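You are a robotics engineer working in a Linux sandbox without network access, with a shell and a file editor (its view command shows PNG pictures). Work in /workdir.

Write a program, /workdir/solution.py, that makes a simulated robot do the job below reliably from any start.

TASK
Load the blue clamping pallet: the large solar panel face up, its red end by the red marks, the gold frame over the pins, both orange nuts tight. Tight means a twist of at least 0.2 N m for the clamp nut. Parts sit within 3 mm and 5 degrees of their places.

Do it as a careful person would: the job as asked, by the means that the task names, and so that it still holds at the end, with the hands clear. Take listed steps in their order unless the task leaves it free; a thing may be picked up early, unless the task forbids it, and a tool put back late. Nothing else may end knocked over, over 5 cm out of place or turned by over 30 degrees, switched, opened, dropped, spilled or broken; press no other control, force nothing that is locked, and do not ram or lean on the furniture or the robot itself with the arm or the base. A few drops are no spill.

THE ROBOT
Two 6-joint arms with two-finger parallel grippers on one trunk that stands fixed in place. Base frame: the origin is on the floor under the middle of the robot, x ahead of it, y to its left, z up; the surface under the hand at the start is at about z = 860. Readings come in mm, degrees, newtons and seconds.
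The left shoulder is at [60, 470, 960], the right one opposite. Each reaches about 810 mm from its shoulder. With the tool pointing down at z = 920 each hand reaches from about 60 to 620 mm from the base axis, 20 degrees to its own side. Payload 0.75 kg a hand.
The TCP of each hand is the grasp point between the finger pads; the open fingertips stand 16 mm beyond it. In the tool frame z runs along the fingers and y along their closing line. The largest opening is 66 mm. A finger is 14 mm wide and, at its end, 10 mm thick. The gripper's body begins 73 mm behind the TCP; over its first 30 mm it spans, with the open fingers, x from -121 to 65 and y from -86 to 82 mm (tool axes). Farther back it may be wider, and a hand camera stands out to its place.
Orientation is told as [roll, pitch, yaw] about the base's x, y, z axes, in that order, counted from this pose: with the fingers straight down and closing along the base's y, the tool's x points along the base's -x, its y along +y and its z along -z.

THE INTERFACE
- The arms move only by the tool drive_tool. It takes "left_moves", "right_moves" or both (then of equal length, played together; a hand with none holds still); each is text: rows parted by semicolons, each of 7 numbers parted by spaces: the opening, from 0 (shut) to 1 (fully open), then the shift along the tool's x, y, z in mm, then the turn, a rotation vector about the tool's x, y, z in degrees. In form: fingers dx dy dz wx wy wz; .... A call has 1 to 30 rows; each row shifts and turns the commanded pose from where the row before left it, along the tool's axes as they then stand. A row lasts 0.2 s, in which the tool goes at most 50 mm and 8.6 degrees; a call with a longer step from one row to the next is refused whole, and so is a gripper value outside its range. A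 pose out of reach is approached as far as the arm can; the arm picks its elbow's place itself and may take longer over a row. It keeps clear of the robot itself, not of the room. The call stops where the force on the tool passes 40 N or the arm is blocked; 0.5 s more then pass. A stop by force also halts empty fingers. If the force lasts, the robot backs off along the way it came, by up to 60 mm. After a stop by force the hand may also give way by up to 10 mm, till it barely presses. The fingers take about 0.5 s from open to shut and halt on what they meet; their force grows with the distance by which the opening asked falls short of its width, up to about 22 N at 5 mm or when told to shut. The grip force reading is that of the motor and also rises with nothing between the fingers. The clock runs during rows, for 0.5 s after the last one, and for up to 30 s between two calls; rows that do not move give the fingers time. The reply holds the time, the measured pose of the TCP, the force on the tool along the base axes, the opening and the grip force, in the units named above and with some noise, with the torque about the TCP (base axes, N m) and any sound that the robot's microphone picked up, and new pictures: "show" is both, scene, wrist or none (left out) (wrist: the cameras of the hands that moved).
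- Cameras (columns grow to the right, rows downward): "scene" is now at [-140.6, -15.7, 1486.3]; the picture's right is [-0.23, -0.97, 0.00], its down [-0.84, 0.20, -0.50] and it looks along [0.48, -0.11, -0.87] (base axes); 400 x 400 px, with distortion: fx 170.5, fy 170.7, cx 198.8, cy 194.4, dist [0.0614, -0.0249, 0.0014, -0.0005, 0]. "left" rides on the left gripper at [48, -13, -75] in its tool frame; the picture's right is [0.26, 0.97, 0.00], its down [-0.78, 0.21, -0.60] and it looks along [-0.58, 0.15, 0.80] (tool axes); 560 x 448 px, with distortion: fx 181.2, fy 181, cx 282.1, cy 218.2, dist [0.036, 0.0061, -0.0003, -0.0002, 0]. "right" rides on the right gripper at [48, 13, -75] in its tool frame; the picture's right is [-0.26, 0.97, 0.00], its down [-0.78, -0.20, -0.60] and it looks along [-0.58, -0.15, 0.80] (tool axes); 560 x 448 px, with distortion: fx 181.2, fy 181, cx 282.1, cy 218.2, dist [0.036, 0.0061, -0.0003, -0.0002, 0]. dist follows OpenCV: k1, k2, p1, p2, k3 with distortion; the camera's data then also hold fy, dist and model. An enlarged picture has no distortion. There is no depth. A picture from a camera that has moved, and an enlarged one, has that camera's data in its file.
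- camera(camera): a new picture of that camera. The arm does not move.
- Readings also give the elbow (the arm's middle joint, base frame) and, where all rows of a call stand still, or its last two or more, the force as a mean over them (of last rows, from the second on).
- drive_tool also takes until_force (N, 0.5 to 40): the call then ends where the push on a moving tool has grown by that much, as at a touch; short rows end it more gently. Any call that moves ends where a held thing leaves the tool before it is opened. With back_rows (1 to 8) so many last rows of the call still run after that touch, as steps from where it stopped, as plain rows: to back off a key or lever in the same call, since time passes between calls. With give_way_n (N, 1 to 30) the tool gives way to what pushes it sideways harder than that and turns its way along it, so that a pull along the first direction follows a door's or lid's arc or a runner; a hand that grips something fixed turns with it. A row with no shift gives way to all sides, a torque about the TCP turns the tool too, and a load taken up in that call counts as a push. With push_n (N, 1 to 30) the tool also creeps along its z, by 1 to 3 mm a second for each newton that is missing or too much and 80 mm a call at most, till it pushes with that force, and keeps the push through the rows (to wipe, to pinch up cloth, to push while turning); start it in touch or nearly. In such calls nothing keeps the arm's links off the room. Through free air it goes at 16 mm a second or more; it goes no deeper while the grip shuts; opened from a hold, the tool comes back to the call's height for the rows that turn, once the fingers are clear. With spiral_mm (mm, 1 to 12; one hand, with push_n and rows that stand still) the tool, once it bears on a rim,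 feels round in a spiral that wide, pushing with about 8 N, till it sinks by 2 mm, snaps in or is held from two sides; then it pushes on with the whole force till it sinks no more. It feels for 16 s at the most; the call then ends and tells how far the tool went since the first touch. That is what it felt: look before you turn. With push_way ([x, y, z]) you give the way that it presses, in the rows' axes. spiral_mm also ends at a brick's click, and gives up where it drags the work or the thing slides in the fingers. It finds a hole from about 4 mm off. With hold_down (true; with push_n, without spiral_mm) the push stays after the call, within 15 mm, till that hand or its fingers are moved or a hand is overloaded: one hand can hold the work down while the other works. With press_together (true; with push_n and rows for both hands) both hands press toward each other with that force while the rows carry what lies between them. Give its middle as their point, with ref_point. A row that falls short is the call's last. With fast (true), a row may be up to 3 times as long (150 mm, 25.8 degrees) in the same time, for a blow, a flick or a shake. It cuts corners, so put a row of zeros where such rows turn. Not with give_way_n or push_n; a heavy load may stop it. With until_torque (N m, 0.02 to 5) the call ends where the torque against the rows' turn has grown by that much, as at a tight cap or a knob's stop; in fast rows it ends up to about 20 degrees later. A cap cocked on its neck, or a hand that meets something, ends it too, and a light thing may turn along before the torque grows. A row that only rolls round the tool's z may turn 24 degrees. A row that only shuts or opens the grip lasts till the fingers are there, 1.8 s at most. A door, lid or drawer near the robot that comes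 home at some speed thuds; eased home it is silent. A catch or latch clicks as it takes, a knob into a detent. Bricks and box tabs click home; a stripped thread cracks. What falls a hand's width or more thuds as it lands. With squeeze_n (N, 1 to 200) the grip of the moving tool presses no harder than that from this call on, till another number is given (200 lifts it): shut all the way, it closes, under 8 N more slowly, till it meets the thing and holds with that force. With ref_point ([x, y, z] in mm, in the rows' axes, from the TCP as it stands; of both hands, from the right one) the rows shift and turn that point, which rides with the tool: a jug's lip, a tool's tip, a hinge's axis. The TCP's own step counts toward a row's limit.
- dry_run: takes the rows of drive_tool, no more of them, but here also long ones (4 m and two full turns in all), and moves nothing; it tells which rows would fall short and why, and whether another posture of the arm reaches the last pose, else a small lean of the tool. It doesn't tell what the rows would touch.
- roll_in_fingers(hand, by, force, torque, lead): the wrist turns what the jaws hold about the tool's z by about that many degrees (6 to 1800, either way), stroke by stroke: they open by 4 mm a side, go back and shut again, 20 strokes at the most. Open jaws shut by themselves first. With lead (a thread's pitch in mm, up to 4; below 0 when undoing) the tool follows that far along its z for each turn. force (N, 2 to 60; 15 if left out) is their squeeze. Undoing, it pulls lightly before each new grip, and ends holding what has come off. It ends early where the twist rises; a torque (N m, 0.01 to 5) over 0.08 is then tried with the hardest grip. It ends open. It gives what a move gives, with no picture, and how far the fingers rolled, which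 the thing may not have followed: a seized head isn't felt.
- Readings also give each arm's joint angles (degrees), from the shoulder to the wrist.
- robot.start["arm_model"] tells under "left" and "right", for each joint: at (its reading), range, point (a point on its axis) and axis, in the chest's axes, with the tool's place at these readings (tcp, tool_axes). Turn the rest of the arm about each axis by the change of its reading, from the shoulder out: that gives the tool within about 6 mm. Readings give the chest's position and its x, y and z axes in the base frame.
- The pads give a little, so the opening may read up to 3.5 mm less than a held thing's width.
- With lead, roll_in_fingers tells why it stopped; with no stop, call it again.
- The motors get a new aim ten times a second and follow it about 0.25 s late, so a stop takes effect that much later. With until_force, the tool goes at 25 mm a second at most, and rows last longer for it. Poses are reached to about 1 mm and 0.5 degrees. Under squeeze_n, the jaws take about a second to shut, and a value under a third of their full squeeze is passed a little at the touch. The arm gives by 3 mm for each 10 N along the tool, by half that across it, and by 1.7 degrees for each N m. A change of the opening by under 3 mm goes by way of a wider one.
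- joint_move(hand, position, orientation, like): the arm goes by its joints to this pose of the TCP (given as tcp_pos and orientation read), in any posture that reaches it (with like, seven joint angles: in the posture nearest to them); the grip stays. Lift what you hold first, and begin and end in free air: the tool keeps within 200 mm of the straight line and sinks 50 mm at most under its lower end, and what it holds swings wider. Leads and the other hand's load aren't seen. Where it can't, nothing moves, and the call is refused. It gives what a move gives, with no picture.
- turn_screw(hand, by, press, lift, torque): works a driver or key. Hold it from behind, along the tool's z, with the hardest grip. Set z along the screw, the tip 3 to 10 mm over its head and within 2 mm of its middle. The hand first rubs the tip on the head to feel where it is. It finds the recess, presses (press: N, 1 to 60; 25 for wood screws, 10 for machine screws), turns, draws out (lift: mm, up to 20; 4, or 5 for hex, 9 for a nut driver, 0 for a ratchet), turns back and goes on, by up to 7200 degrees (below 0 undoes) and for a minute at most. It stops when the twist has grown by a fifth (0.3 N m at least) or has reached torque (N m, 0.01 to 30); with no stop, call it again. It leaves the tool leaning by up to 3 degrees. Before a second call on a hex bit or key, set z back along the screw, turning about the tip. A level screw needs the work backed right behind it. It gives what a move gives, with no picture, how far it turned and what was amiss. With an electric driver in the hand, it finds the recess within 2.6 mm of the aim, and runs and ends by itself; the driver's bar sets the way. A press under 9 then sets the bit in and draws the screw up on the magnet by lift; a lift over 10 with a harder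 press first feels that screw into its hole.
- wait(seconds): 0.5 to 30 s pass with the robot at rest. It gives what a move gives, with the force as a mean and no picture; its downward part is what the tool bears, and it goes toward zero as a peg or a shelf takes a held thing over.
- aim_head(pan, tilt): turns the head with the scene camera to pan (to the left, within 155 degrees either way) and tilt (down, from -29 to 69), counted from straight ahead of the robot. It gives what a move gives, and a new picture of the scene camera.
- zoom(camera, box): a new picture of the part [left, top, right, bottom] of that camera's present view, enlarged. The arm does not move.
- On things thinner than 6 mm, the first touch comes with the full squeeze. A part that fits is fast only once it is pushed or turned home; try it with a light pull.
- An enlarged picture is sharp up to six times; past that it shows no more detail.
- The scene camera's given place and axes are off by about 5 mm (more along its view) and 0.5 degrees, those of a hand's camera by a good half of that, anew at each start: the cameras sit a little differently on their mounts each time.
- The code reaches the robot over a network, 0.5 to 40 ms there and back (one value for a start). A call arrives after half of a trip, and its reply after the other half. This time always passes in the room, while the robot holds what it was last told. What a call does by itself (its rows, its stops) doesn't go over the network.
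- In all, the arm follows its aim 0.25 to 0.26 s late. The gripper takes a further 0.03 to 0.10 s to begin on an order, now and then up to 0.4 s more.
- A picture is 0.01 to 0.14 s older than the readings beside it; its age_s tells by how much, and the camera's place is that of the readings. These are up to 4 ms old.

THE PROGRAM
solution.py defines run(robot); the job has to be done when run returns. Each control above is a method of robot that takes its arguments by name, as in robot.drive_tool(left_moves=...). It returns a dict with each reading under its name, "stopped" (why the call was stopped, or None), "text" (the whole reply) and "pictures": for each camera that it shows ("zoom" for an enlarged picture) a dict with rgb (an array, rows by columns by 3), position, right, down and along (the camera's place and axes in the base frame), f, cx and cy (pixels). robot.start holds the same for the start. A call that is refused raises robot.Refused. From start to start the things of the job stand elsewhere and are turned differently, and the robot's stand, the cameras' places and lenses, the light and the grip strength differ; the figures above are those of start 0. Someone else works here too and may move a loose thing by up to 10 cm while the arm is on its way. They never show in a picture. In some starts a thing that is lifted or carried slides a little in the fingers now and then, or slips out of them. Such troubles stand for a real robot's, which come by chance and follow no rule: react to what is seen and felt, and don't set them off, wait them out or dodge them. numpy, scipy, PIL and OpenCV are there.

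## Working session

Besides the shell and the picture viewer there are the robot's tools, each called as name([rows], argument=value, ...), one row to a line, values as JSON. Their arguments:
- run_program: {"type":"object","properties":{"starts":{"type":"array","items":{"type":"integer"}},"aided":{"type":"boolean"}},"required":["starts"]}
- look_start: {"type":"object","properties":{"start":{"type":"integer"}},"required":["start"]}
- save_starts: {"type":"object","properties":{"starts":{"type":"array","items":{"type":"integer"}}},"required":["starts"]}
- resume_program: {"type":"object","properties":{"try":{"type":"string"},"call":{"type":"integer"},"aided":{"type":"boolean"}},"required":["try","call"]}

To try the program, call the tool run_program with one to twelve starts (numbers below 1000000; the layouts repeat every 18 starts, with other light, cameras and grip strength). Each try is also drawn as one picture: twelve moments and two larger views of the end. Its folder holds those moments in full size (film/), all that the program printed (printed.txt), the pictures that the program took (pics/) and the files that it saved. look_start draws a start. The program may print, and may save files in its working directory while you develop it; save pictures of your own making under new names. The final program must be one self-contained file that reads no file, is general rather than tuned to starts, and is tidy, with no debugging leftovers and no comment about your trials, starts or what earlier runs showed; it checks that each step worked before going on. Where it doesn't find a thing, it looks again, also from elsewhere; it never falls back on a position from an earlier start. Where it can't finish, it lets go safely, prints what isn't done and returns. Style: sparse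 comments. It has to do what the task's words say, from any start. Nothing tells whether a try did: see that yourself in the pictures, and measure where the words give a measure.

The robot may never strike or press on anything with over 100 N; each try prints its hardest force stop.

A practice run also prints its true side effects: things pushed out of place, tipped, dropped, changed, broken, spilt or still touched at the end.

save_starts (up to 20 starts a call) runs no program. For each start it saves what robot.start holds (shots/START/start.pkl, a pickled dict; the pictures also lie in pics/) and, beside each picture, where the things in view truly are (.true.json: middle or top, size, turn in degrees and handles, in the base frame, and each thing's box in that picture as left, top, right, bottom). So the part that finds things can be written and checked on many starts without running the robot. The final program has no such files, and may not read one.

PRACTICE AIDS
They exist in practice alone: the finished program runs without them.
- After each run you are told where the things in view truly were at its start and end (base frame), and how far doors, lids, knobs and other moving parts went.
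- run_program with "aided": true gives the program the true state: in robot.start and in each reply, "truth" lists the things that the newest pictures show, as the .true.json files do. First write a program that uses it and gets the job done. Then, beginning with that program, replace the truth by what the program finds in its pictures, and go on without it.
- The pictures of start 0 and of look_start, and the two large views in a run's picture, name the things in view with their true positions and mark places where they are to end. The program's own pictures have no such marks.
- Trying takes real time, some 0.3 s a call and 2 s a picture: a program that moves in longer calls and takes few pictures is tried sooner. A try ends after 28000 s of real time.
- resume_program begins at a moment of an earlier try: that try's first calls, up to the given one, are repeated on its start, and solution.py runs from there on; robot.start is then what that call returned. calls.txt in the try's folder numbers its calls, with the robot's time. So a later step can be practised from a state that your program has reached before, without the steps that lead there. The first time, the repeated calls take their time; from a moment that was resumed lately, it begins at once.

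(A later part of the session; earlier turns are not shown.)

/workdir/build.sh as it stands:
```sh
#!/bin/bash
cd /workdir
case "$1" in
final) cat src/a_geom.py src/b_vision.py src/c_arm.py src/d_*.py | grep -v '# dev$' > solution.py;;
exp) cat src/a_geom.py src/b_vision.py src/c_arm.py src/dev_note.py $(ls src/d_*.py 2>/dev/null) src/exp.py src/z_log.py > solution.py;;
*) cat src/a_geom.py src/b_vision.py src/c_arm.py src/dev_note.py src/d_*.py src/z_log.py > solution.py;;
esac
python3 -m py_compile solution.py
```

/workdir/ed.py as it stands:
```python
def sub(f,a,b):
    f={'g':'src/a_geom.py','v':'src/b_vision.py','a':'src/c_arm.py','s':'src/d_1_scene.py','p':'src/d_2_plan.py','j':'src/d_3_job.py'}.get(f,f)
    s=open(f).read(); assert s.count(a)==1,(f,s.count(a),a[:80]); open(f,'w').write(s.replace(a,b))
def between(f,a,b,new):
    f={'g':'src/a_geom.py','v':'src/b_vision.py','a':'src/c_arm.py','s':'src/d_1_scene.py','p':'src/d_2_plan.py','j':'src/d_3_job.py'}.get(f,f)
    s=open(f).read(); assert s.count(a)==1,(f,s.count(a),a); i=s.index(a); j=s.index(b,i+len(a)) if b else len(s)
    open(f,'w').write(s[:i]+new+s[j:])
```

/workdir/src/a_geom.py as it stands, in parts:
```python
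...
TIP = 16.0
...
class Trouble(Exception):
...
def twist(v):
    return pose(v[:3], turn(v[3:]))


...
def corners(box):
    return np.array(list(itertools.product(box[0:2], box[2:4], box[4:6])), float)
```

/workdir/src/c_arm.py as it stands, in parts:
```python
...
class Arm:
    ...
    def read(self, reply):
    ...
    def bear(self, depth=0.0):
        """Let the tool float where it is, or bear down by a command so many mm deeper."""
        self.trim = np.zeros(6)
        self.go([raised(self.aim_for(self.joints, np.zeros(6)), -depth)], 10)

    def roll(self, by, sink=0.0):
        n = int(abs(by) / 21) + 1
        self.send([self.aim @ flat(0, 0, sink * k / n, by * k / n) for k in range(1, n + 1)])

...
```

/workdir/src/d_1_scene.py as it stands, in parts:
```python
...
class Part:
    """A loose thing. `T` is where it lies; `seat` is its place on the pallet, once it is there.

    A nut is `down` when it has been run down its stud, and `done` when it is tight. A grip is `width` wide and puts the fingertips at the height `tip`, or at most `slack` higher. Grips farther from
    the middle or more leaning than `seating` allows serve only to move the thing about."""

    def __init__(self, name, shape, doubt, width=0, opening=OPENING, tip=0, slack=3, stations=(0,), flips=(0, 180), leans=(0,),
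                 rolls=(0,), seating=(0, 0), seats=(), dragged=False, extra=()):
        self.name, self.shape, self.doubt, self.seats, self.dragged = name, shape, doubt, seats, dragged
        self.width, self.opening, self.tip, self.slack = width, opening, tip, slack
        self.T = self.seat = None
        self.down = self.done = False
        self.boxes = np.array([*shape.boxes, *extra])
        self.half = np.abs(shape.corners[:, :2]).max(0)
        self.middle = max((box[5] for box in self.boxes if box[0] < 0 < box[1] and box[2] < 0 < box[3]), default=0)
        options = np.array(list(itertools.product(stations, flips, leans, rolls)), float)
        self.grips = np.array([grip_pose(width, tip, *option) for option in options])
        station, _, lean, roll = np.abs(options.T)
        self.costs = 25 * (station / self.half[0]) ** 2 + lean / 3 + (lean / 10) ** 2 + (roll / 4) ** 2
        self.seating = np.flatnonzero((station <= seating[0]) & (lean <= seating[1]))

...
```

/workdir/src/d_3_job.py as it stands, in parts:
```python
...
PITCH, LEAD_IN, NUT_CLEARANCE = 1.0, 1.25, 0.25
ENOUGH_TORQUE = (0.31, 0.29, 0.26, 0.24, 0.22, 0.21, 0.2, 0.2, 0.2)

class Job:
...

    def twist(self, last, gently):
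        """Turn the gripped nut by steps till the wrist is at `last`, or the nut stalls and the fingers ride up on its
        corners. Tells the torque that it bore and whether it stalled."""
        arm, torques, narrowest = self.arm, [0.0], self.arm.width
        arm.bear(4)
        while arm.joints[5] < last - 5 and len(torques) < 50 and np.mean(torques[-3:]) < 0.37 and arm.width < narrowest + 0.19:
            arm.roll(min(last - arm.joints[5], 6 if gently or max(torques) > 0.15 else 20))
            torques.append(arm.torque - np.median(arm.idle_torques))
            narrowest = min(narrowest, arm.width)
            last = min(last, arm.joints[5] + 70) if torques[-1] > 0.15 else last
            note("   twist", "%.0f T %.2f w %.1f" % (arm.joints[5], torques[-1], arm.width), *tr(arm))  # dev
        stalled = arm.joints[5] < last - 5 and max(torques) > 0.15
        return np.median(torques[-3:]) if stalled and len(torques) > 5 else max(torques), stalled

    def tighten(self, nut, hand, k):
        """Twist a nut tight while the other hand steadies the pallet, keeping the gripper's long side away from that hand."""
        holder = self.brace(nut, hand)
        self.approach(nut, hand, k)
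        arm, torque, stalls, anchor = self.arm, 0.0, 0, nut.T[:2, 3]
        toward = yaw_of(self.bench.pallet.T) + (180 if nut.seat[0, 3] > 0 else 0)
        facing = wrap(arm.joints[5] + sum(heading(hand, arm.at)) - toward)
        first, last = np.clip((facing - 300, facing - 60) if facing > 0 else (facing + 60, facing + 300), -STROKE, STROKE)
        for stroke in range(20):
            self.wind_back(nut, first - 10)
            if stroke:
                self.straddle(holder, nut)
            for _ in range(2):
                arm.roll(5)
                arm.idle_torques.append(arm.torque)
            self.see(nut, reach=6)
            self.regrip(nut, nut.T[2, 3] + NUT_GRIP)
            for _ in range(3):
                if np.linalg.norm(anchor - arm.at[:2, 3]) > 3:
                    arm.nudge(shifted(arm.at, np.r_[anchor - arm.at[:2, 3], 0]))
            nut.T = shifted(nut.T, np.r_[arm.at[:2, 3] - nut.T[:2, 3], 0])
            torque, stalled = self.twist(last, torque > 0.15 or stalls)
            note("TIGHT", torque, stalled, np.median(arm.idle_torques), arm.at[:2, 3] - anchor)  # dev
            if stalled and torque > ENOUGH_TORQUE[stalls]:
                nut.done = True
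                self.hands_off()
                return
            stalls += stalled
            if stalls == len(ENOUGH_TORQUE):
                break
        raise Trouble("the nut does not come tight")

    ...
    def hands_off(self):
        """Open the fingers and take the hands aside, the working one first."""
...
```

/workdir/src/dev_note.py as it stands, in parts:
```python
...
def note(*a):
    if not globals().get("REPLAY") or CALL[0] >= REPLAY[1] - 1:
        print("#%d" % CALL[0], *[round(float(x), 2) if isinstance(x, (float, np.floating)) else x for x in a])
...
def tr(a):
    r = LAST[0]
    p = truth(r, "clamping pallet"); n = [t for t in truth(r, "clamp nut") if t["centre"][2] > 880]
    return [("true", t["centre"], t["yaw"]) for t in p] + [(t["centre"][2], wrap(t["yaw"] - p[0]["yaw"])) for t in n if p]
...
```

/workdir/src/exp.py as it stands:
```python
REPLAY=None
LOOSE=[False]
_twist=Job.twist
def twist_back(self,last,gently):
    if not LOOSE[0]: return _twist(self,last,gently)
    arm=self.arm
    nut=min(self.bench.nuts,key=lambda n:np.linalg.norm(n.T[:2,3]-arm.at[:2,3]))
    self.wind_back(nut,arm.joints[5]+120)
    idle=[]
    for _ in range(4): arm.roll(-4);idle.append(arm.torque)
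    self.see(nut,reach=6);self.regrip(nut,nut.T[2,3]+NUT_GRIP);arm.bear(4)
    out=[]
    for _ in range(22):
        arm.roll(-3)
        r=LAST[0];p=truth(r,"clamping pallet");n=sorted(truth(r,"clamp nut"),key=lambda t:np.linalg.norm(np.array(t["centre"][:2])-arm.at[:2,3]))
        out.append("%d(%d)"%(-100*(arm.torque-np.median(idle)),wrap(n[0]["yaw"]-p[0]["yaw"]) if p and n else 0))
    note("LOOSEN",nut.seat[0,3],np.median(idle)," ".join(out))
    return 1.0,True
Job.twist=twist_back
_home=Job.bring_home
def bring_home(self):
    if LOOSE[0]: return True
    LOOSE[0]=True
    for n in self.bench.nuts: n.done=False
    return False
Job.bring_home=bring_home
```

View /workdir/runs/048_start126/film.png

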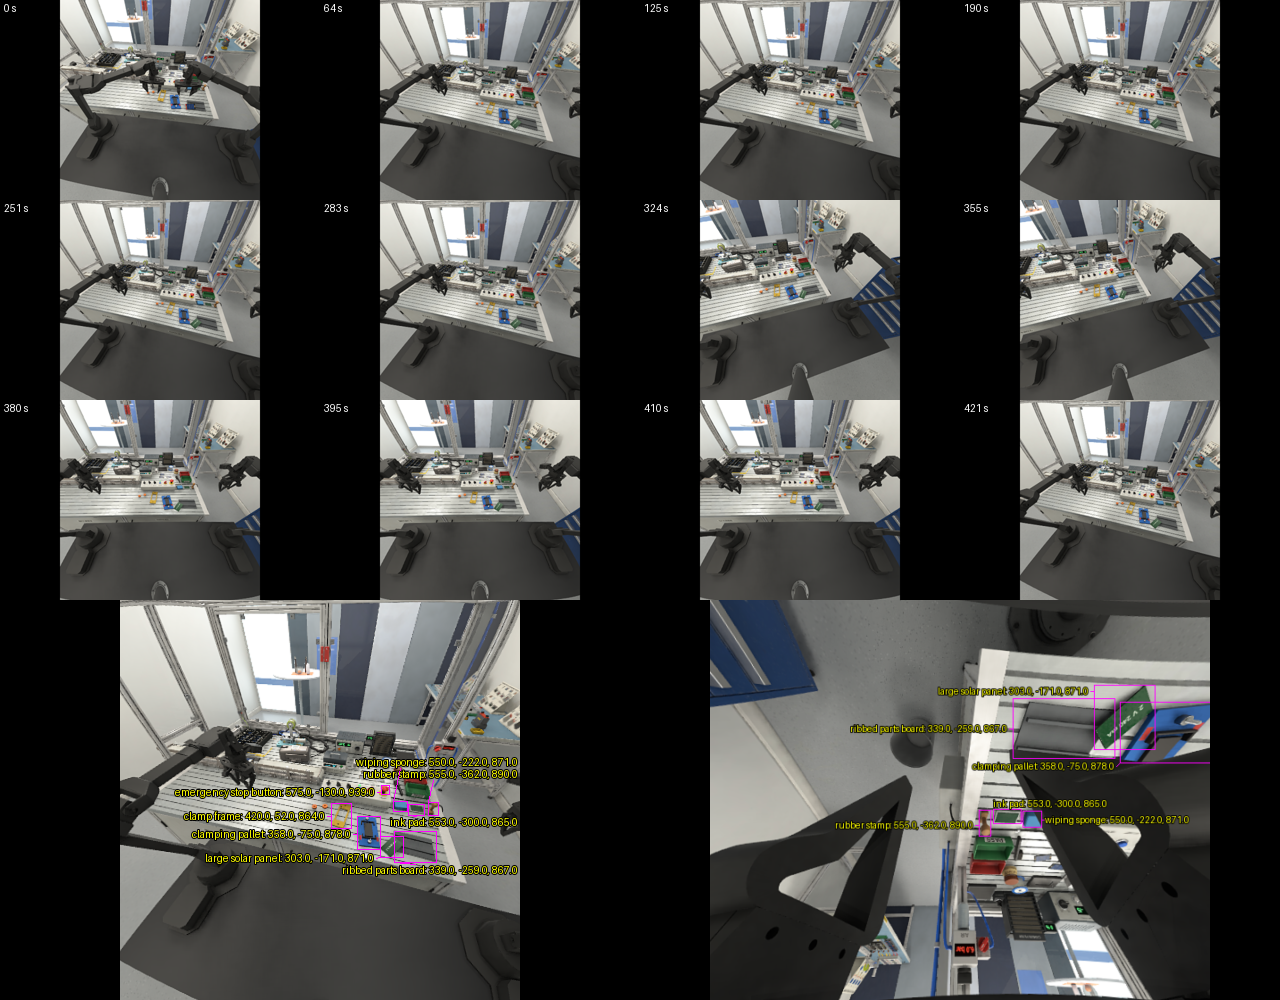

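```bash
cd /workdir && for f in runs/04[2-8]*/log.txt; do awk -v d=$(echo $f | cut -d/ -f2) '/TAKE/{t=$3; h=""; sh=""} /  shut/{sh=$3} /  held/{h=$0; sub(/.*held/,"",h); gsub(/  */," ",h); lift=1; n=substr($1,2)+0} /DROP/{t="x"} /  off|LAY/{ph=$2} /TROUBLE.*(left the tool|is not held)/{ if(t!="x" && t!="nut" && t!="pallet") {s=$0; sub(/.*stopped in /,"",s); print d,$1,t,"w",sh,h,"+" (substr($1,2)-n), substr(s,1,7)}}' $f; done
```

```text
042_start37 #113 panel w 0.0  +71 #113 TR
042_start37 #149 panel w 0.1  +107 #149 TR
042_start37 #240 panel w 0.0  +198 #240 TR
042_start37 #274 panel w 0.0  +232 #274 TR
042_start40 #520 frame w 55.3  +103 row 5 (
042_start44 #284 frame w 55.3  [ -1.7 -0.09 2.12 -0.11 -19.12 0.08] +1 row 12 
042_start44 #410 frame w 55.0  +82 #410 TR
043_start62 #50 panel w 48.4  [ 27.03 1.04 -6.35 -0.15 13.32 -179.5 ] +1 row 27 
044_start68 #106 frame w 54.9  [ -0.72 0.03 -0.05 -0.07 -0.39 -179.61] +1 row 13 
044_start81 #83 panel w 48.9  +41 row 5 (
044_start81 #200 frame w 55.3  +39 #200 TR
045_start68 #42 panel w 49.0  [ 0.06 0.03 1.52 0.42 -19.79 -1.83] +1 row 30 
045_start68 #258 frame w 55.0  +118 row 5 (
045_start68 #297 frame w 55.2  [ -0.63 0.04 5.38 0.11 0.17 179.95] +1 row 22 
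045_start68 #335 frame w 55.1  [ -0.4 -0.02 3.67 -16. 0.01 -179.03] +1 row 11 
045_start90 #42 panel w 48.1  +42 row 5 (
045_start90 #84 panel w 48.8  [-28.7 -0.12 -1.42 -6.88 -19.73 1.69] +1 row 17 
046_start110 #254 frame w 54.9  +50 row 5 (
046_start110 #356 frame w 55.3  +29 #356 TR
046_start116 #67 panel w 48.9  +67 #67 TRO
047_start115 #43 panel w 48.9  [ 1.92 -0.02 -0.36 0.09 -0.03 -179.88] +1 row 13 
047_start120 #110 frame w 55.1  [ 1.54 -0.07 1.55 1.61 -0.62 -179.83] +1 row 10 
047_start128 #147 frame w 55.1  [-0.82 0.06 0.19 0.36 0.23 0.19] +1 row 8 (
048_start126 #47 panel w 47.8  [ -7.27 -2.19 -8.05 -13.19 -0.22 0.41] +1 row 8 (
048_start90 #195 frame w 55.6  [-0.47 -0.05 1.94 0.01 -9.78 0.35] +4 row 1 (
```

```bash
cd /workdir
cp src/exp.py tmp/exp_loosen.py && cat > tmp/e2.py <<'E'
exec(open('ed.py').read())
sub('j','ENOUGH_TORQUE = (0.31, 0.29, 0.26, 0.24, 0.22, 0.21, 0.2, 0.2, 0.2)','ENOUGH_TORQUE = (0.34, 0.33, 0.31, 0.3, 0.29, 0.28, 0.27, 0.26, 0.25, 0.24, 0.23, 0.22)')
between('j','    def twist(self, last, gently):','    def tighten(','''    def twist(self, nut, last, widths):
        """Turn the gripped nut by steps till the wrist is at `last`, or the nut stalls and the fingers ride up from its
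        flats onto its corners. The torque counts only while the fingertips are clear of the frame."""
        arm, torques, on_flats = self.arm, [0.0], False
        arm.bear(4)
        while arm.joints[5] < last - 5 and len(torques) < 50 and np.mean(torques[-3:]) < 0.38:
            widths.append(arm.width)
            if arm.width < min(widths) + 0.19:
                on_flats = True
            elif on_flats:
                nut.stalls += nut.torque > 0.15
                return
            arm.roll(min(last - arm.joints[5], 6 if max(nut.torque, *torques) > 0.15 else 20))
            if arm.at[2, 3] - TIP < nut.T[2, 3] + 2.5:
                note("   twist LOW", arm.at[2, 3] - TIP - nut.T[2, 3])  # dev
                return
            torques.append(arm.torque - np.median(arm.idle_torques))
            nut.torque = max(nut.torque, np.mean(torques[-2:]))
            last = min(last, arm.joints[5] + 70) if torques[-1] > 0.15 else last
            note("   twist", "%.0f T %.2f w %.1f h %.1f" % (arm.joints[5], torques[-1], arm.width, arm.at[2, 3] - TIP - nut.T[2, 3]), *tr(arm))  # dev
        nut.stalls += not on_flats

''')
sub('j','arm, torque, stalls, anchor = self.arm, 0.0, 0, nut.T[:2, 3]','arm, widths, anchor = self.arm, [], nut.T[:2, 3]')
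between('j','            torque, stalled = self.twist(','        raise Trouble("the nut does not come tight")','''            self.twist(nut, last, widths)
            note("TIGHT", nut.torque, nut.stalls, np.median(arm.idle_torques), arm.at[:2, 3] - anchor)  # dev
            if nut.torque > ENOUGH_TORQUE[min(nut.stalls, len(ENOUGH_TORQUE) - 1)]:
                nut.done = True
                self.hands_off()
                return
''')
sub('s','''        self.down = self.done = False
''','''        self.down = self.done = False
        self.torque, self.stalls = 0.0, 0
''')
sub('s','''    A nut is `down` when it has been run down its stud, and `done` when it is tight. A grip is `width` wide and puts the fingertips at the height `tip`, or at most `slack` higher. Grips farther from
    the middle or more leaning than `seating` allows serve only to move the thing about."""''','''    A grip is `width` wide and puts the fingertips at the height `tip`, or at most `slack` higher. Grips farther from
    the middle or more leaning than `seating` allows serve only to move the thing about.
    A nut is `down` when it has been run down its stud, and `done` when it has borne enough `torque`."""''')
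E
python3 tmp/e2.py && python3 - <<'E'
s=open('/workdir/tmp/exp_loosen.py').read()
s=s.replace("def twist_back(self,last,gently):\n    if not LOOSE[0]: return _twist(self,last,gently)","def twist_back(self,nut,last,widths):\n    if not LOOSE[0]: return _twist(self,nut,last,widths)").replace("    nut=min(self.bench.nuts,key=lambda n:np.linalg.norm(n.T[:2,3]-arm.at[:2,3]))\n","").replace("range(22)","range(12)").replace("    return 1.0,True\n","")
s=s.replace('''    note("LOOSEN",nut.seat[0,3],''','''    note("LOOSEN",nut.seat[0,3],nut.torque,''')
s=s.replace("    for n in self.bench.nuts: n.done=False\n","    for n in self.bench.nuts: n.done=False\n    note('JOB DONE')\n")
open('/workdir/tmp/exp_loosen.py','w').write(s);open('/workdir/src/exp.py','w').write(s)
E
./build.sh exp; cat src/exp.py | head -12
```

```text
REPLAY=None
LOOSE=[False]
_twist=Job.twist
def twist_back(self,nut,last,widths):
    if not LOOSE[0]: return _twist(self,nut,last,widths)
    arm=self.arm
    self.wind_back(nut,arm.joints[5]+120)
    idle=[]
    for _ in range(4): arm.roll(-4);idle.append(arm.torque)
    self.see(nut,reach=6);self.regrip(nut,nut.T[2,3]+NUT_GRIP);arm.bear(4)
    out=[]
    for _ in range(12):
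```

```bash
cd /workdir && cat > tmp/e3.py <<'E'
exec(open('ed.py').read())
between('j','        arm, torques, on_flats = self.arm','    def tighten(','''        arm, torques, narrowest = self.arm, [0.0], np.inf
        arm.bear(4)
        while arm.joints[5] < last - 5 and len(torques) < 50 and np.mean(torques[-3:]) < 0.38:
            arm.roll(min(last - arm.joints[5], 6 if max(nut.torque, *torques) > 0.15 else 20))
            note("   twist", "%.0f T %.2f w %.1f h %.1f" % (arm.joints[5], arm.torque - np.median(arm.idle_torques), arm.width, arm.at[2, 3] - TIP - nut.T[2, 3]), *tr(arm))  # dev
            if arm.at[2, 3] - TIP < nut.T[2, 3] + 2.5:
                return
            torques.append(arm.torque - np.median(arm.idle_torques))
            widths.append(arm.width)
            nut.torque = max(nut.torque, np.mean(torques[-2:]))
            narrowest = min(narrowest, arm.width)
            if narrowest < min(widths) + 0.35 and arm.width > narrowest + 0.19:
                nut.stalls += nut.torque > 0.15
                return
            if torques[-1] > 0.15:
                last = min(last, arm.joints[5] + 70)

''')
E
python3 tmp/e3.py && ./build.sh exp
```

```text
(no output)
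```

run_program(starts=[90,123,129,131,132,133,134,135], aided=true)

```text
start 90: the program ran to its end; ended at 1064 s after 928 calls; force stops 0; side effects: none; picture: runs/049_start90/film.png
truly, at the start (base frame, mm): clamping pallet middle [358.0, -75.0, 878.0], turned 7.0 degrees; large solar panel middle [311.0, -206.0, 875.0], turned -82.0 degrees; clamp frame middle [420.0, 52.0, 864.0], turned -8.0 degrees; clamp nut middle [450.0, 145.0, 867.0], turned 6.0 degrees; clamp nut middle [434.0, 196.0, 867.0], turned -55.0 degrees; ribbed parts board middle [338.0, -259.0, 867.0], turned -92.0 degrees; emergency stop button middle [575.0, -130.0, 939.0], slid to 0.0 (shut 0.0, open 8.0); main switch middle [575.0, -65.0, 923.0], turned to 90.0 degrees (shut 0.0, open 90.0); reset button middle [575.0, -10.0, 917.0], slid to -0.0 (shut 0.0, open 4.0); stopper switch middle [575.0, 100.0, 924.0], turned to 0.0 degrees (shut 0.0, open 90.0); clamp switch middle [575.0, 45.0, 924.0], turned to 0.0 degrees (shut 0.0, open 90.0); belt switch middle [575.0, 155.0, 924.0], turned to 50.0 degrees (shut 0.0, open 100.0); wiping sponge middle [550.0, -222.0, 871.0]; ink pad middle [553.0, -300.0, 865.0], turned -90.0 degrees; rubber stamp middle [555.0, -362.0, 890.0], turned -2.0 degrees
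truly, at the end (base frame, mm): clamping pallet middle [354.0, 27.0, 878.0], turned 91.0 degrees; large solar panel middle [354.0, 27.0, 879.0], turned 92.0 degrees; clamp frame middle [354.0, 27.0, 885.0], turned 92.0 degrees; clamp nut middle [352.0, 88.0, 896.0], turned -70.0 degrees; clamp nut middle [355.0, -34.0, 896.0], turned -53.0 degrees; ribbed parts board middle [338.0, -259.0, 867.0], turned -92.0 degrees; rubber stamp middle [555.0, -362.0, 890.0], turned -2.0 degrees; ink pad middle [553.0, -300.0, 865.0], turned -90.0 degrees; wiping sponge middle [550.0, -222.0, 871.0]; belt switch middle [575.0, 155.0, 924.0], turned to 50.0 degrees (shut 0.0, open 100.0); emergency stop button middle [575.0, -130.0, 939.0], slid to 0.0 (shut 0.0, open 8.0); pass bin middle [680.0, -315.0, 877.0], turned -90.0 degrees
truly, parts that move: emergency stop button slides from 0 (shut) to 8 (open) mm: 0 at the start, 0 to 0 on the way, 0 at the end; main switch turns from 0 (shut) to 90 (open) degrees: 90 at the start, 90 to 90 on the way, 90 at the end; reset button slides from 0 (shut) to 4 (open) mm: -0 at the start, -0 to -0 on the way, -0 at the end; stopper switch turns from 0 (shut) to 90 (open) degrees: 0 at the start, 0 to 0 on the way, 0 at the end; clamp switch turns from 0 (shut) to 90 (open) degrees: 0 at the start, 0 to 0 on the way, 0 at the end; belt switch turns from 0 (shut) to 100 (open) degrees: 50 at the start, 50 to 50 on the way, 50 at the end; supplies cupboard door turns from 0 (shut) to 110 (open) degrees: 0 at the start, 0 to 0 on the way, 0 at the end; test button slides from 0 (shut) to 4 (open) mm: -0 at the start, -0 to -0 on the way, -0 at the end
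2 troubles: #198 fingers met something over the nut | #558 pallet is not held || The pallet is loaded and both nuts are tight.

start 123: the program ran to its end; ended at 1015 s after 895 calls; force stops 0; side effects: none; picture: runs/049_start123/film.png
truly, at the start (base frame, mm): clamping pallet middle [401.0, -69.0, 878.0], turned 64.0 degrees; large solar panel middle [340.0, -280.0, 866.0], turned 66.0 degrees; clamp frame middle [386.0, 104.0, 864.0], turned 14.0 degrees; clamp nut middle [265.0, 230.0, 867.0], turned 162.0 degrees; clamp nut middle [455.0, 251.0, 867.0], turned 51.0 degrees; belt switch middle [575.0, 155.0, 924.0], turned to 50.0 degrees (shut 0.0, open 100.0); stopper switch middle [575.0, 100.0, 924.0], turned to 0.0 degrees (shut 0.0, open 90.0); clamp switch middle [575.0, 45.0, 924.0], turned to 0.0 degrees (shut 0.0, open 90.0); ribbed parts board middle [393.0, -298.0, 867.0], turned -114.0 degrees; reset button middle [575.0, -10.0, 917.0], slid to -0.0 (shut 0.0, open 4.0); emergency stop button middle [575.0, -130.0, 939.0], slid to 0.0 (shut 0.0, open 8.0); main switch middle [575.0, -65.0, 923.0], turned to 90.0 degrees (shut 0.0, open 90.0); wiping sponge middle [550.0, -222.0, 871.0]; ink pad middle [553.0, -300.0, 865.0], turned -90.0 degrees
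truly, at the end (base frame, mm): clamping pallet middle [349.0, 64.0, 878.0], turned 97.0 degrees; large solar panel middle [349.0, 64.0, 879.0], turned 97.0 degrees; clamp frame middle [349.0, 64.0, 885.0], turned 97.0 degrees; clamp nut middle [342.0, 125.0, 896.0], turned -8.0 degrees; clamp nut middle [356.0, 4.0, 896.0], turned -118.0 degrees; ribbed parts board middle [393.0, -298.0, 867.0], turned -114.0 degrees; rubber stamp middle [555.0, -362.0, 890.0], turned -2.0 degrees; ink pad middle [553.0, -300.0, 865.0], turned -90.0 degrees; wiping sponge middle [550.0, -222.0, 871.0]; belt switch middle [575.0, 155.0, 924.0], turned to 50.0 degrees (shut 0.0, open 100.0); emergency stop button middle [575.0, -130.0, 939.0], slid to 0.0 (shut 0.0, open 8.0)
truly, parts that move: belt switch turns from 0 (shut) to 100 (open) degrees: 50 at the start, 50 to 50 on the way, 50 at the end; stopper switch turns from 0 (shut) to 90 (open) degrees: 0 at the start, 0 to 0 on the way, 0 at the end; clamp switch turns from 0 (shut) to 90 (open) degrees: 0 at the start, 0 to 0 on the way, 0 at the end; reset button slides from 0 (shut) to 4 (open) mm: -0 at the start, -0 to -0 on the way, -0 at the end; emergency stop button slides from 0 (shut) to 8 (open) mm: 0 at the start, 0 to 0 on the way, 0 at the end; main switch turns from 0 (shut) to 90 (open) degrees: 90 at the start, 90 to 90 on the way, 90 at the end; supplies cupboard door turns from 0 (shut) to 110 (open) degrees: 0 at the start, 0 to 0 on the way, 0 at the end; test button slides from 0 (shut) to 4 (open) mm: -0 at the start, -0 to -0 on the way, -0 at the end
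0 troubles:  || The pallet is loaded and both nuts are tight.

start 129: the program ran to its end; ended at 1138 s after 1050 calls; force stops 0; side effects: none; picture: runs/049_start129/film.png
truly, at the start (base frame, mm): clamping pallet middle [373.0, -68.0, 878.0], turned 17.0 degrees; large solar panel middle [308.0, -323.0, 875.0], turned 61.0 degrees; clamp frame middle [411.0, 69.0, 864.0], turned -11.0 degrees; clamp nut middle [395.0, 197.0, 867.0], turned 176.0 degrees; clamp nut middle [461.0, 155.0, 867.0], turned -3.0 degrees; ribbed parts board middle [331.0, -283.0, 867.0], turned -92.0 degrees; emergency stop button middle [575.0, -130.0, 939.0], slid to 0.0 (shut 0.0, open 8.0); stopper switch middle [575.0, 100.0, 924.0], turned to 0.0 degrees (shut 0.0, open 90.0); clamp switch middle [575.0, 45.0, 924.0], turned to 0.0 degrees (shut 0.0, open 90.0); belt switch middle [575.0, 155.0, 924.0], turned to 50.0 degrees (shut 0.0, open 100.0); main switch middle [575.0, -65.0, 923.0], turned to 90.0 degrees (shut 0.0, open 90.0); wiping sponge middle [550.0, -222.0, 871.0]; reset button middle [575.0, -10.0, 917.0], slid to -0.0 (shut 0.0, open 4.0); ink pad middle [553.0, -300.0, 865.0], turned -90.0 degrees; rubber stamp middle [555.0, -362.0, 890.0], turned -2.0 degrees
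truly, at the end (base frame, mm): clamping pallet middle [370.0, 50.0, 878.0], turned 92.0 degrees; large solar panel middle [370.0, 50.0, 879.0], turned 92.0 degrees; clamp frame middle [370.0, 49.0, 885.0], turned 92.0 degrees; clamp nut middle [372.0, -11.0, 896.0], turned -153.0 degrees; clamp nut middle [368.0, 111.0, 896.0], turned -121.0 degrees; ribbed parts board middle [331.0, -283.0, 867.0], turned -92.0 degrees; rubber stamp middle [555.0, -362.0, 890.0], turned -2.0 degrees; ink pad middle [553.0, -300.0, 865.0], turned -90.0 degrees; wiping sponge middle [550.0, -222.0, 871.0]; belt switch middle [575.0, 155.0, 924.0], turned to 50.0 degrees (shut 0.0, open 100.0); emergency stop button middle [575.0, -130.0, 939.0], slid to 0.0 (shut 0.0, open 8.0)
truly, parts that move: emergency stop button slides from 0 (shut) to 8 (open) mm: 0 at the start, 0 to 0 on the way, 0 at the end; stopper switch turns from 0 (shut) to 90 (open) degrees: 0 at the start, 0 to 0 on the way, 0 at the end; clamp switch turns from 0 (shut) to 90 (open) degrees: 0 at the start, 0 to 0 on the way, 0 at the end; belt switch turns from 0 (shut) to 100 (open) degrees: 50 at the start, 50 to 50 on the way, 50 at the end; main switch turns from 0 (shut) to 90 (open) degrees: 90 at the start, 90 to 90 on the way, 90 at the end; reset button slides from 0 (shut) to 4 (open) mm: -0 at the start, -0 to -0 on the way, -0 at the end; supplies cupboard door turns from 0 (shut) to 110 (open) degrees: 0 at the start, 0 to 0 on the way, 0 at the end; test button slides from 0 (shut) to 4 (open) mm: -0 at the start, -0 to -0 on the way, -0 at the end
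3 troubles: #183 left arm was stopped: stopped in row 9 (left hand): the | #267 left arm was stopped: stopped in row 8 (left hand): the | #356 nut is not where it was || The pallet is loaded and both nuts are tight.

start 131: the program ran to its end; ended at 942 s after 832 calls; force stops 0; side effects: none; picture: runs/049_start131/film.png
truly, at the start (base frame, mm): clamping pallet middle [332.0, 39.0, 878.0], turned -114.0 degrees; large solar panel middle [338.0, -197.0, 869.0], turned 114.0 degrees; clamp frame middle [425.0, 211.0, 864.0], turned 174.0 degrees; clamp nut middle [287.0, 230.0, 867.0], turned 169.0 degrees; clamp nut middle [333.0, 290.0, 867.0], turned 87.0 degrees; ribbed parts board middle [393.0, -202.0, 867.0], turned -78.0 degrees; emergency stop button middle [575.0, -30.0, 939.0], slid to 0.0 (shut 0.0, open 8.0); belt switch middle [575.0, 255.0, 924.0], turned to 50.0 degrees (shut 0.0, open 100.0); stopper switch middle [575.0, 200.0, 924.0], turned to 0.0 degrees (shut 0.0, open 90.0); main switch middle [575.0, 35.0, 923.0], turned to 90.0 degrees (shut 0.0, open 90.0); wiping sponge middle [550.0, -122.0, 871.0]; clamp switch middle [575.0, 145.0, 924.0], turned to 0.0 degrees (shut 0.0, open 90.0); reset button middle [575.0, 90.0, 917.0], slid to -0.0 (shut 0.0, open 4.0); ink pad middle [553.0, -200.0, 865.0], turned -90.0 degrees; rubber stamp middle [555.0, -262.0, 890.0], turned -2.0 degrees
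truly, at the end (base frame, mm): clamping pallet middle [334.0, 30.0, 878.0], turned -122.0 degrees; large solar panel middle [334.0, 30.0, 879.0], turned -122.0 degrees; clamp frame middle [335.0, 30.0, 885.0], turned -122.0 degrees; clamp nut middle [302.0, -22.0, 896.0], turned -73.0 degrees; clamp nut middle [367.0, 82.0, 896.0], turned 82.0 degrees; ribbed parts board middle [398.0, -198.0, 867.0], turned -78.0 degrees; belt switch middle [575.0, 255.0, 924.0], turned to 50.0 degrees (shut 0.0, open 100.0); rubber stamp middle [555.0, -262.0, 890.0], turned -2.0 degrees; stopper switch middle [575.0, 200.0, 924.0], turned to 0.0 degrees (shut 0.0, open 90.0); ink pad middle [553.0, -200.0, 865.0], turned -90.0 degrees; clamp switch middle [575.0, 145.0, 924.0], turned to 0.0 degrees (shut 0.0, open 90.0)
truly, parts that move: emergency stop button slides from 0 (shut) to 8 (open) mm: 0 at the start, 0 to 0 on the way, 0 at the end; belt switch turns from 0 (shut) to 100 (open) degrees: 50 at the start, 50 to 50 on the way, 50 at the end; stopper switch turns from 0 (shut) to 90 (open) degrees: 0 at the start, 0 to 0 on the way, 0 at the end; main switch turns from 0 (shut) to 90 (open) degrees: 90 at the start, 90 to 90 on the way, 90 at the end; clamp switch turns from 0 (shut) to 90 (open) degrees: 0 at the start, 0 to 0 on the way, 0 at the end; reset button slides from 0 (shut) to 4 (open) mm: -0 at the start, -0 to -0 on the way, -0 at the end; test button slides from 0 (shut) to 4 (open) mm: -0 at the start, -0 to -0 on the way, -0 at the end; supplies cupboard door turns from 0 (shut) to 110 (open) degrees: 0 at the start, 0 to 0 on the way, 0 at the end
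1 troubles: #39 fingers did not get down beside the panel || The pallet is loaded and both nuts are tight.

start 132: the program ran to its end; ended at 857 s after 761 calls; force stops 0; side effects: none; picture: runs/049_start132/film.png
truly, at the start (base frame, mm): clamping pallet middle [336.0, 29.0, 878.0], turned 105.0 degrees; large solar panel middle [383.0, -160.0, 875.0], turned 35.0 degrees; clamp frame middle [446.0, 162.0, 864.0], turned 88.0 degrees; clamp nut middle [382.0, 231.0, 867.0], turned 74.0 degrees; clamp nut middle [288.0, 259.0, 867.0], turned 15.0 degrees; ribbed parts board middle [362.0, -202.0, 867.0], turned -101.0 degrees; belt switch middle [575.0, 205.0, 924.0], turned to 50.0 degrees (shut 0.0, open 100.0); stopper switch middle [575.0, 150.0, 924.0], turned to 0.0 degrees (shut 0.0, open 90.0); emergency stop button middle [575.0, -80.0, 939.0], slid to 0.0 (shut 0.0, open 8.0); main switch middle [575.0, -15.0, 923.0], turned to 90.0 degrees (shut 0.0, open 90.0); reset button middle [575.0, 40.0, 917.0], slid to -0.0 (shut 0.0, open 4.0); clamp switch middle [575.0, 95.0, 924.0], turned to 0.0 degrees (shut 0.0, open 90.0); wiping sponge middle [550.0, -172.0, 871.0]; ink pad middle [553.0, -250.0, 865.0], turned -90.0 degrees; rubber stamp middle [555.0, -312.0, 890.0], turned -2.0 degrees
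truly, at the end (base frame, mm): clamping pallet middle [304.0, 74.0, 878.0], turned 68.0 degrees; large solar panel middle [304.0, 74.0, 879.0], turned 68.0 degrees; clamp frame middle [304.0, 73.0, 885.0], turned 68.0 degrees; clamp nut middle [327.0, 131.0, 896.0], turned 142.0 degrees; clamp nut middle [281.0, 18.0, 896.0], turned -37.0 degrees; ribbed parts board middle [362.0, -202.0, 867.0], turned -101.0 degrees; rubber stamp middle [555.0, -312.0, 890.0], turned -2.0 degrees; ink pad middle [553.0, -250.0, 865.0], turned -90.0 degrees; belt switch middle [575.0, 205.0, 924.0], turned to 50.0 degrees (shut 0.0, open 100.0); wiping sponge middle [550.0, -172.0, 871.0]; stopper switch middle [575.0, 150.0, 924.0], turned to 0.0 degrees (shut 0.0, open 90.0)
truly, parts that move: belt switch turns from 0 (shut) to 100 (open) degrees: 50 at the start, 50 to 50 on the way, 50 at the end; stopper switch turns from 0 (shut) to 90 (open) degrees: 0 at the start, 0 to 0 on the way, 0 at the end; emergency stop button slides from 0 (shut) to 8 (open) mm: 0 at the start, 0 to 0 on the way, 0 at the end; main switch turns from 0 (shut) to 90 (open) degrees: 90 at the start, 90 to 90 on the way, 90 at the end; reset button slides from 0 (shut) to 4 (open) mm: -0 at the start, -0 to -0 on the way, -0 at the end; clamp switch turns from 0 (shut) to 90 (open) degrees: 0 at the start, 0 to 0 on the way, 0 at the end; test button slides from 0 (shut) to 4 (open) mm: -0 at the start, -0 to -0 on the way, -0 at the end; supplies cupboard door turns from 0 (shut) to 110 (open) degrees: 0 at the start, 0 to 0 on the way, 0 at the end
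0 troubles:  || The pallet is loaded and both nuts are tight.

start 133: the program ran to its end; ended at 744 s after 430 calls; force stops 0; side effects: none; picture: runs/049_start133/film.png
truly, at the start (base frame, mm): clamping pallet middle [323.0, -24.0, 878.0], turned -77.0 degrees; large solar panel middle [471.0, -213.0, 861.0], turned -93.0 degrees; clamp frame middle [399.0, 165.0, 864.0], turned -12.0 degrees; clamp nut middle [346.0, 281.0, 867.0], turned 21.0 degrees; clamp nut middle [409.0, 273.0, 867.0], turned 26.0 degrees; ribbed parts board middle [360.0, -210.0, 867.0], turned -90.0 degrees; emergency stop button middle [575.0, -80.0, 939.0], slid to 0.0 (shut 0.0, open 8.0); main switch middle [575.0, -15.0, 923.0], turned to 90.0 degrees (shut 0.0, open 90.0); reset button middle [575.0, 40.0, 917.0], slid to -0.0 (shut 0.0, open 4.0); belt switch middle [575.0, 205.0, 924.0], turned to 50.0 degrees (shut 0.0, open 100.0); stopper switch middle [575.0, 150.0, 924.0], turned to 0.0 degrees (shut 0.0, open 90.0); clamp switch middle [575.0, 95.0, 924.0], turned to 0.0 degrees (shut 0.0, open 90.0); wiping sponge middle [550.0, -172.0, 871.0]; ink pad middle [553.0, -250.0, 865.0], turned -90.0 degrees; rubber stamp middle [555.0, -312.0, 890.0], turned -2.0 degrees
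truly, at the end (base frame, mm): clamping pallet middle [323.0, -24.0, 878.0], turned -77.0 degrees; large solar panel middle [323.0, -24.0, 879.0], turned -77.0 degrees; clamp frame middle [341.0, -6.0, 889.0], turned -73.0 degrees; clamp nut middle [346.0, 281.0, 867.0], turned 21.0 degrees; clamp nut middle [409.0, 273.0, 867.0], turned 26.0 degrees; ribbed parts board middle [360.0, -210.0, 867.0], turned -90.0 degrees; rubber stamp middle [555.0, -312.0, 890.0], turned -2.0 degrees; ink pad middle [553.0, -250.0, 865.0], turned -90.0 degrees; belt switch middle [575.0, 205.0, 924.0], turned to 50.0 degrees (shut 0.0, open 100.0); wiping sponge middle [550.0, -172.0, 871.0]; stopper switch middle [575.0, 150.0, 924.0], turned to 0.0 degrees (shut 0.0, open 90.0)
truly, parts that move: emergency stop button slides from 0 (shut) to 8 (open) mm: 0 at the start, 0 to 0 on the way, 0 at the end; main switch turns from 0 (shut) to 90 (open) degrees: 90 at the start, 90 to 90 on the way, 90 at the end; reset button slides from 0 (shut) to 4 (open) mm: -0 at the start, -0 to -0 on the way, -0 at the end; belt switch turns from 0 (shut) to 100 (open) degrees: 50 at the start, 50 to 50 on the way, 50 at the end; stopper switch turns from 0 (shut) to 90 (open) degrees: 0 at the start, 0 to 0 on the way, 0 at the end; clamp switch turns from 0 (shut) to 90 (open) degrees: 0 at the start, 0 to 0 on the way, 0 at the end; test button slides from 0 (shut) to 4 (open) mm: -0 at the start, -0 to -0 on the way, -0 at the end
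25 troubles: #29 panel is not where it was | #64 right arm was stopped: stopped in row 5 (right hand): th | #162 left arm was stopped: stopped in row 15 (left hand): th | #178 frame cannot be found || Not done: frame, nut, nut. Last trouble: the frame cannot be found.

start 134: the program ran to its end; ended at 1002 s after 895 calls; force stops 0; side effects: none; picture: runs/049_start134/film.png
truly, at the start (base frame, mm): clamping pallet middle [471.0, -78.0, 878.0], turned -103.0 degrees; large solar panel middle [449.0, -280.0, 869.0], turned 99.0 degrees; clamp frame middle [508.0, 84.0, 864.0], turned -9.0 degrees; clamp nut middle [445.0, 210.0, 867.0], turned 85.0 degrees; clamp nut middle [551.0, 226.0, 867.0], turned -142.0 degrees; belt switch middle [675.0, 155.0, 924.0], turned to 50.0 degrees (shut 0.0, open 100.0); stopper switch middle [675.0, 100.0, 924.0], turned to 0.0 degrees (shut 0.0, open 90.0); clamp switch middle [675.0, 45.0, 924.0], turned to 0.0 degrees (shut 0.0, open 90.0); reset button middle [675.0, -10.0, 917.0], slid to -0.0 (shut 0.0, open 4.0)
truly, at the end (base frame, mm): clamping pallet middle [415.0, 5.0, 878.0], turned 84.0 degrees; large solar panel middle [416.0, 5.0, 879.0], turned 85.0 degrees; clamp frame middle [416.0, 5.0, 885.0], turned 84.0 degrees; clamp nut middle [421.0, 65.0, 896.0], turned 108.0 degrees; clamp nut middle [409.0, -56.0, 896.0], turned 89.0 degrees; ribbed parts board middle [512.0, -289.0, 867.0], turned -67.0 degrees; rubber stamp middle [655.0, -362.0, 890.0], turned -2.0 degrees; ink pad middle [653.0, -300.0, 865.0], turned -90.0 degrees
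truly, parts that move: belt switch turns from 0 (shut) to 100 (open) degrees: 50 at the start, 50 to 50 on the way, 50 at the end; stopper switch turns from 0 (shut) to 90 (open) degrees: 0 at the start, 0 to 0 on the way, 0 at the end; clamp switch turns from 0 (shut) to 90 (open) degrees: 0 at the start, 0 to 0 on the way, 0 at the end; reset button slides from 0 (shut) to 4 (open) mm: -0 at the start, -0 to -0 on the way, -0 at the end; emergency stop button slides from 0 (shut) to 8 (open) mm: 0 at the start, 0 to 0 on the way, 0 at the end; main switch turns from 0 (shut) to 90 (open) degrees: 90 at the start, 90 to 90 on the way, 90 at the end; supplies cupboard door turns from 0 (shut) to 110 (open) degrees: 0 at the start, 0 to 0 on the way, 0 at the end; test button slides from 0 (shut) to 4 (open) mm: -0 at the start, -0 to -0 on the way, -0 at the end
0 troubles:  || The pallet is loaded and both nuts are tight.

start 135: the program ran to its end; ended at 1092 s after 965 calls; force stops 0; side effects: none; picture: runs/049_start135/film.png
truly, at the start (base frame, mm): clamping pallet middle [474.0, 65.0, 878.0], turned 15.0 degrees; large solar panel middle [428.0, -95.0, 871.0], turned -149.0 degrees; clamp frame middle [478.0, 246.0, 864.0], turned 16.0 degrees; clamp nut middle [399.0, 375.0, 867.0], turned -143.0 degrees; clamp nut middle [494.0, 444.0, 867.0], turned 171.0 degrees; rubber stamp middle [655.0, -212.0, 890.0], turned -2.0 degrees; ribbed parts board middle [492.0, -122.0, 867.0], turned -71.0 degrees; belt switch middle [675.0, 305.0, 924.0], turned to 50.0 degrees (shut 0.0, open 100.0); stopper switch middle [675.0, 250.0, 924.0], turned to 0.0 degrees (shut 0.0, open 90.0); clamp switch middle [675.0, 195.0, 924.0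], turned to 0.0 degrees (shut 0.0, open 90.0); ink pad middle [653.0, -150.0, 865.0], turned -90.0 degrees
truly, at the end (base frame, mm): clamping pallet middle [448.0, 176.0, 878.0], turned 53.0 degrees; large solar panel middle [448.0, 176.0, 879.0], turned 54.0 degrees; clamp frame middle [448.0, 176.0, 885.0], turned 54.0 degrees; clamp nut middle [484.0, 225.0, 896.0], turned 13.0 degrees; clamp nut middle [412.0, 127.0, 896.0], turned 10.0 degrees; belt switch middle [675.0, 305.0, 924.0], turned to 50.0 degrees (shut 0.0, open 100.0); ribbed parts board middle [492.0, -122.0, 867.0], turned -72.0 degrees; stopper switch middle [675.0, 250.0, 924.0], turned to 0.0 degrees (shut 0.0, open 90.0)
truly, parts that move: belt switch turns from 0 (shut) to 100 (open) degrees: 50 at the start, 50 to 50 on the way, 50 at the end; stopper switch turns from 0 (shut) to 90 (open) degrees: 0 at the start, 0 to 0 on the way, 0 at the end; clamp switch turns from 0 (shut) to 90 (open) degrees: 0 at the start, 0 to 0 on the way, 0 at the end; emergency stop button slides from 0 (shut) to 8 (open) mm: 0 at the start, 0 to 0 on the way, 0 at the end; main switch turns from 0 (shut) to 90 (open) degrees: 90 at the start, 90 to 90 on the way, 90 at the end; reset button slides from 0 (shut) to 4 (open) mm: -0 at the start, -0 to -0 on the way, -0 at the end; test button slides from 0 (shut) to 4 (open) mm: -0 at the start, -0 to -0 on the way, -0 at the end; supplies cupboard door turns from 0 (shut) to 110 (open) degrees: 0 at the start, 0 to 0 on the way, 0 at the end
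1 troubles: #143 left arm was stopped: stopped in row 14 (left hand): th || The pallet is loaded and both nuts are tight.
```

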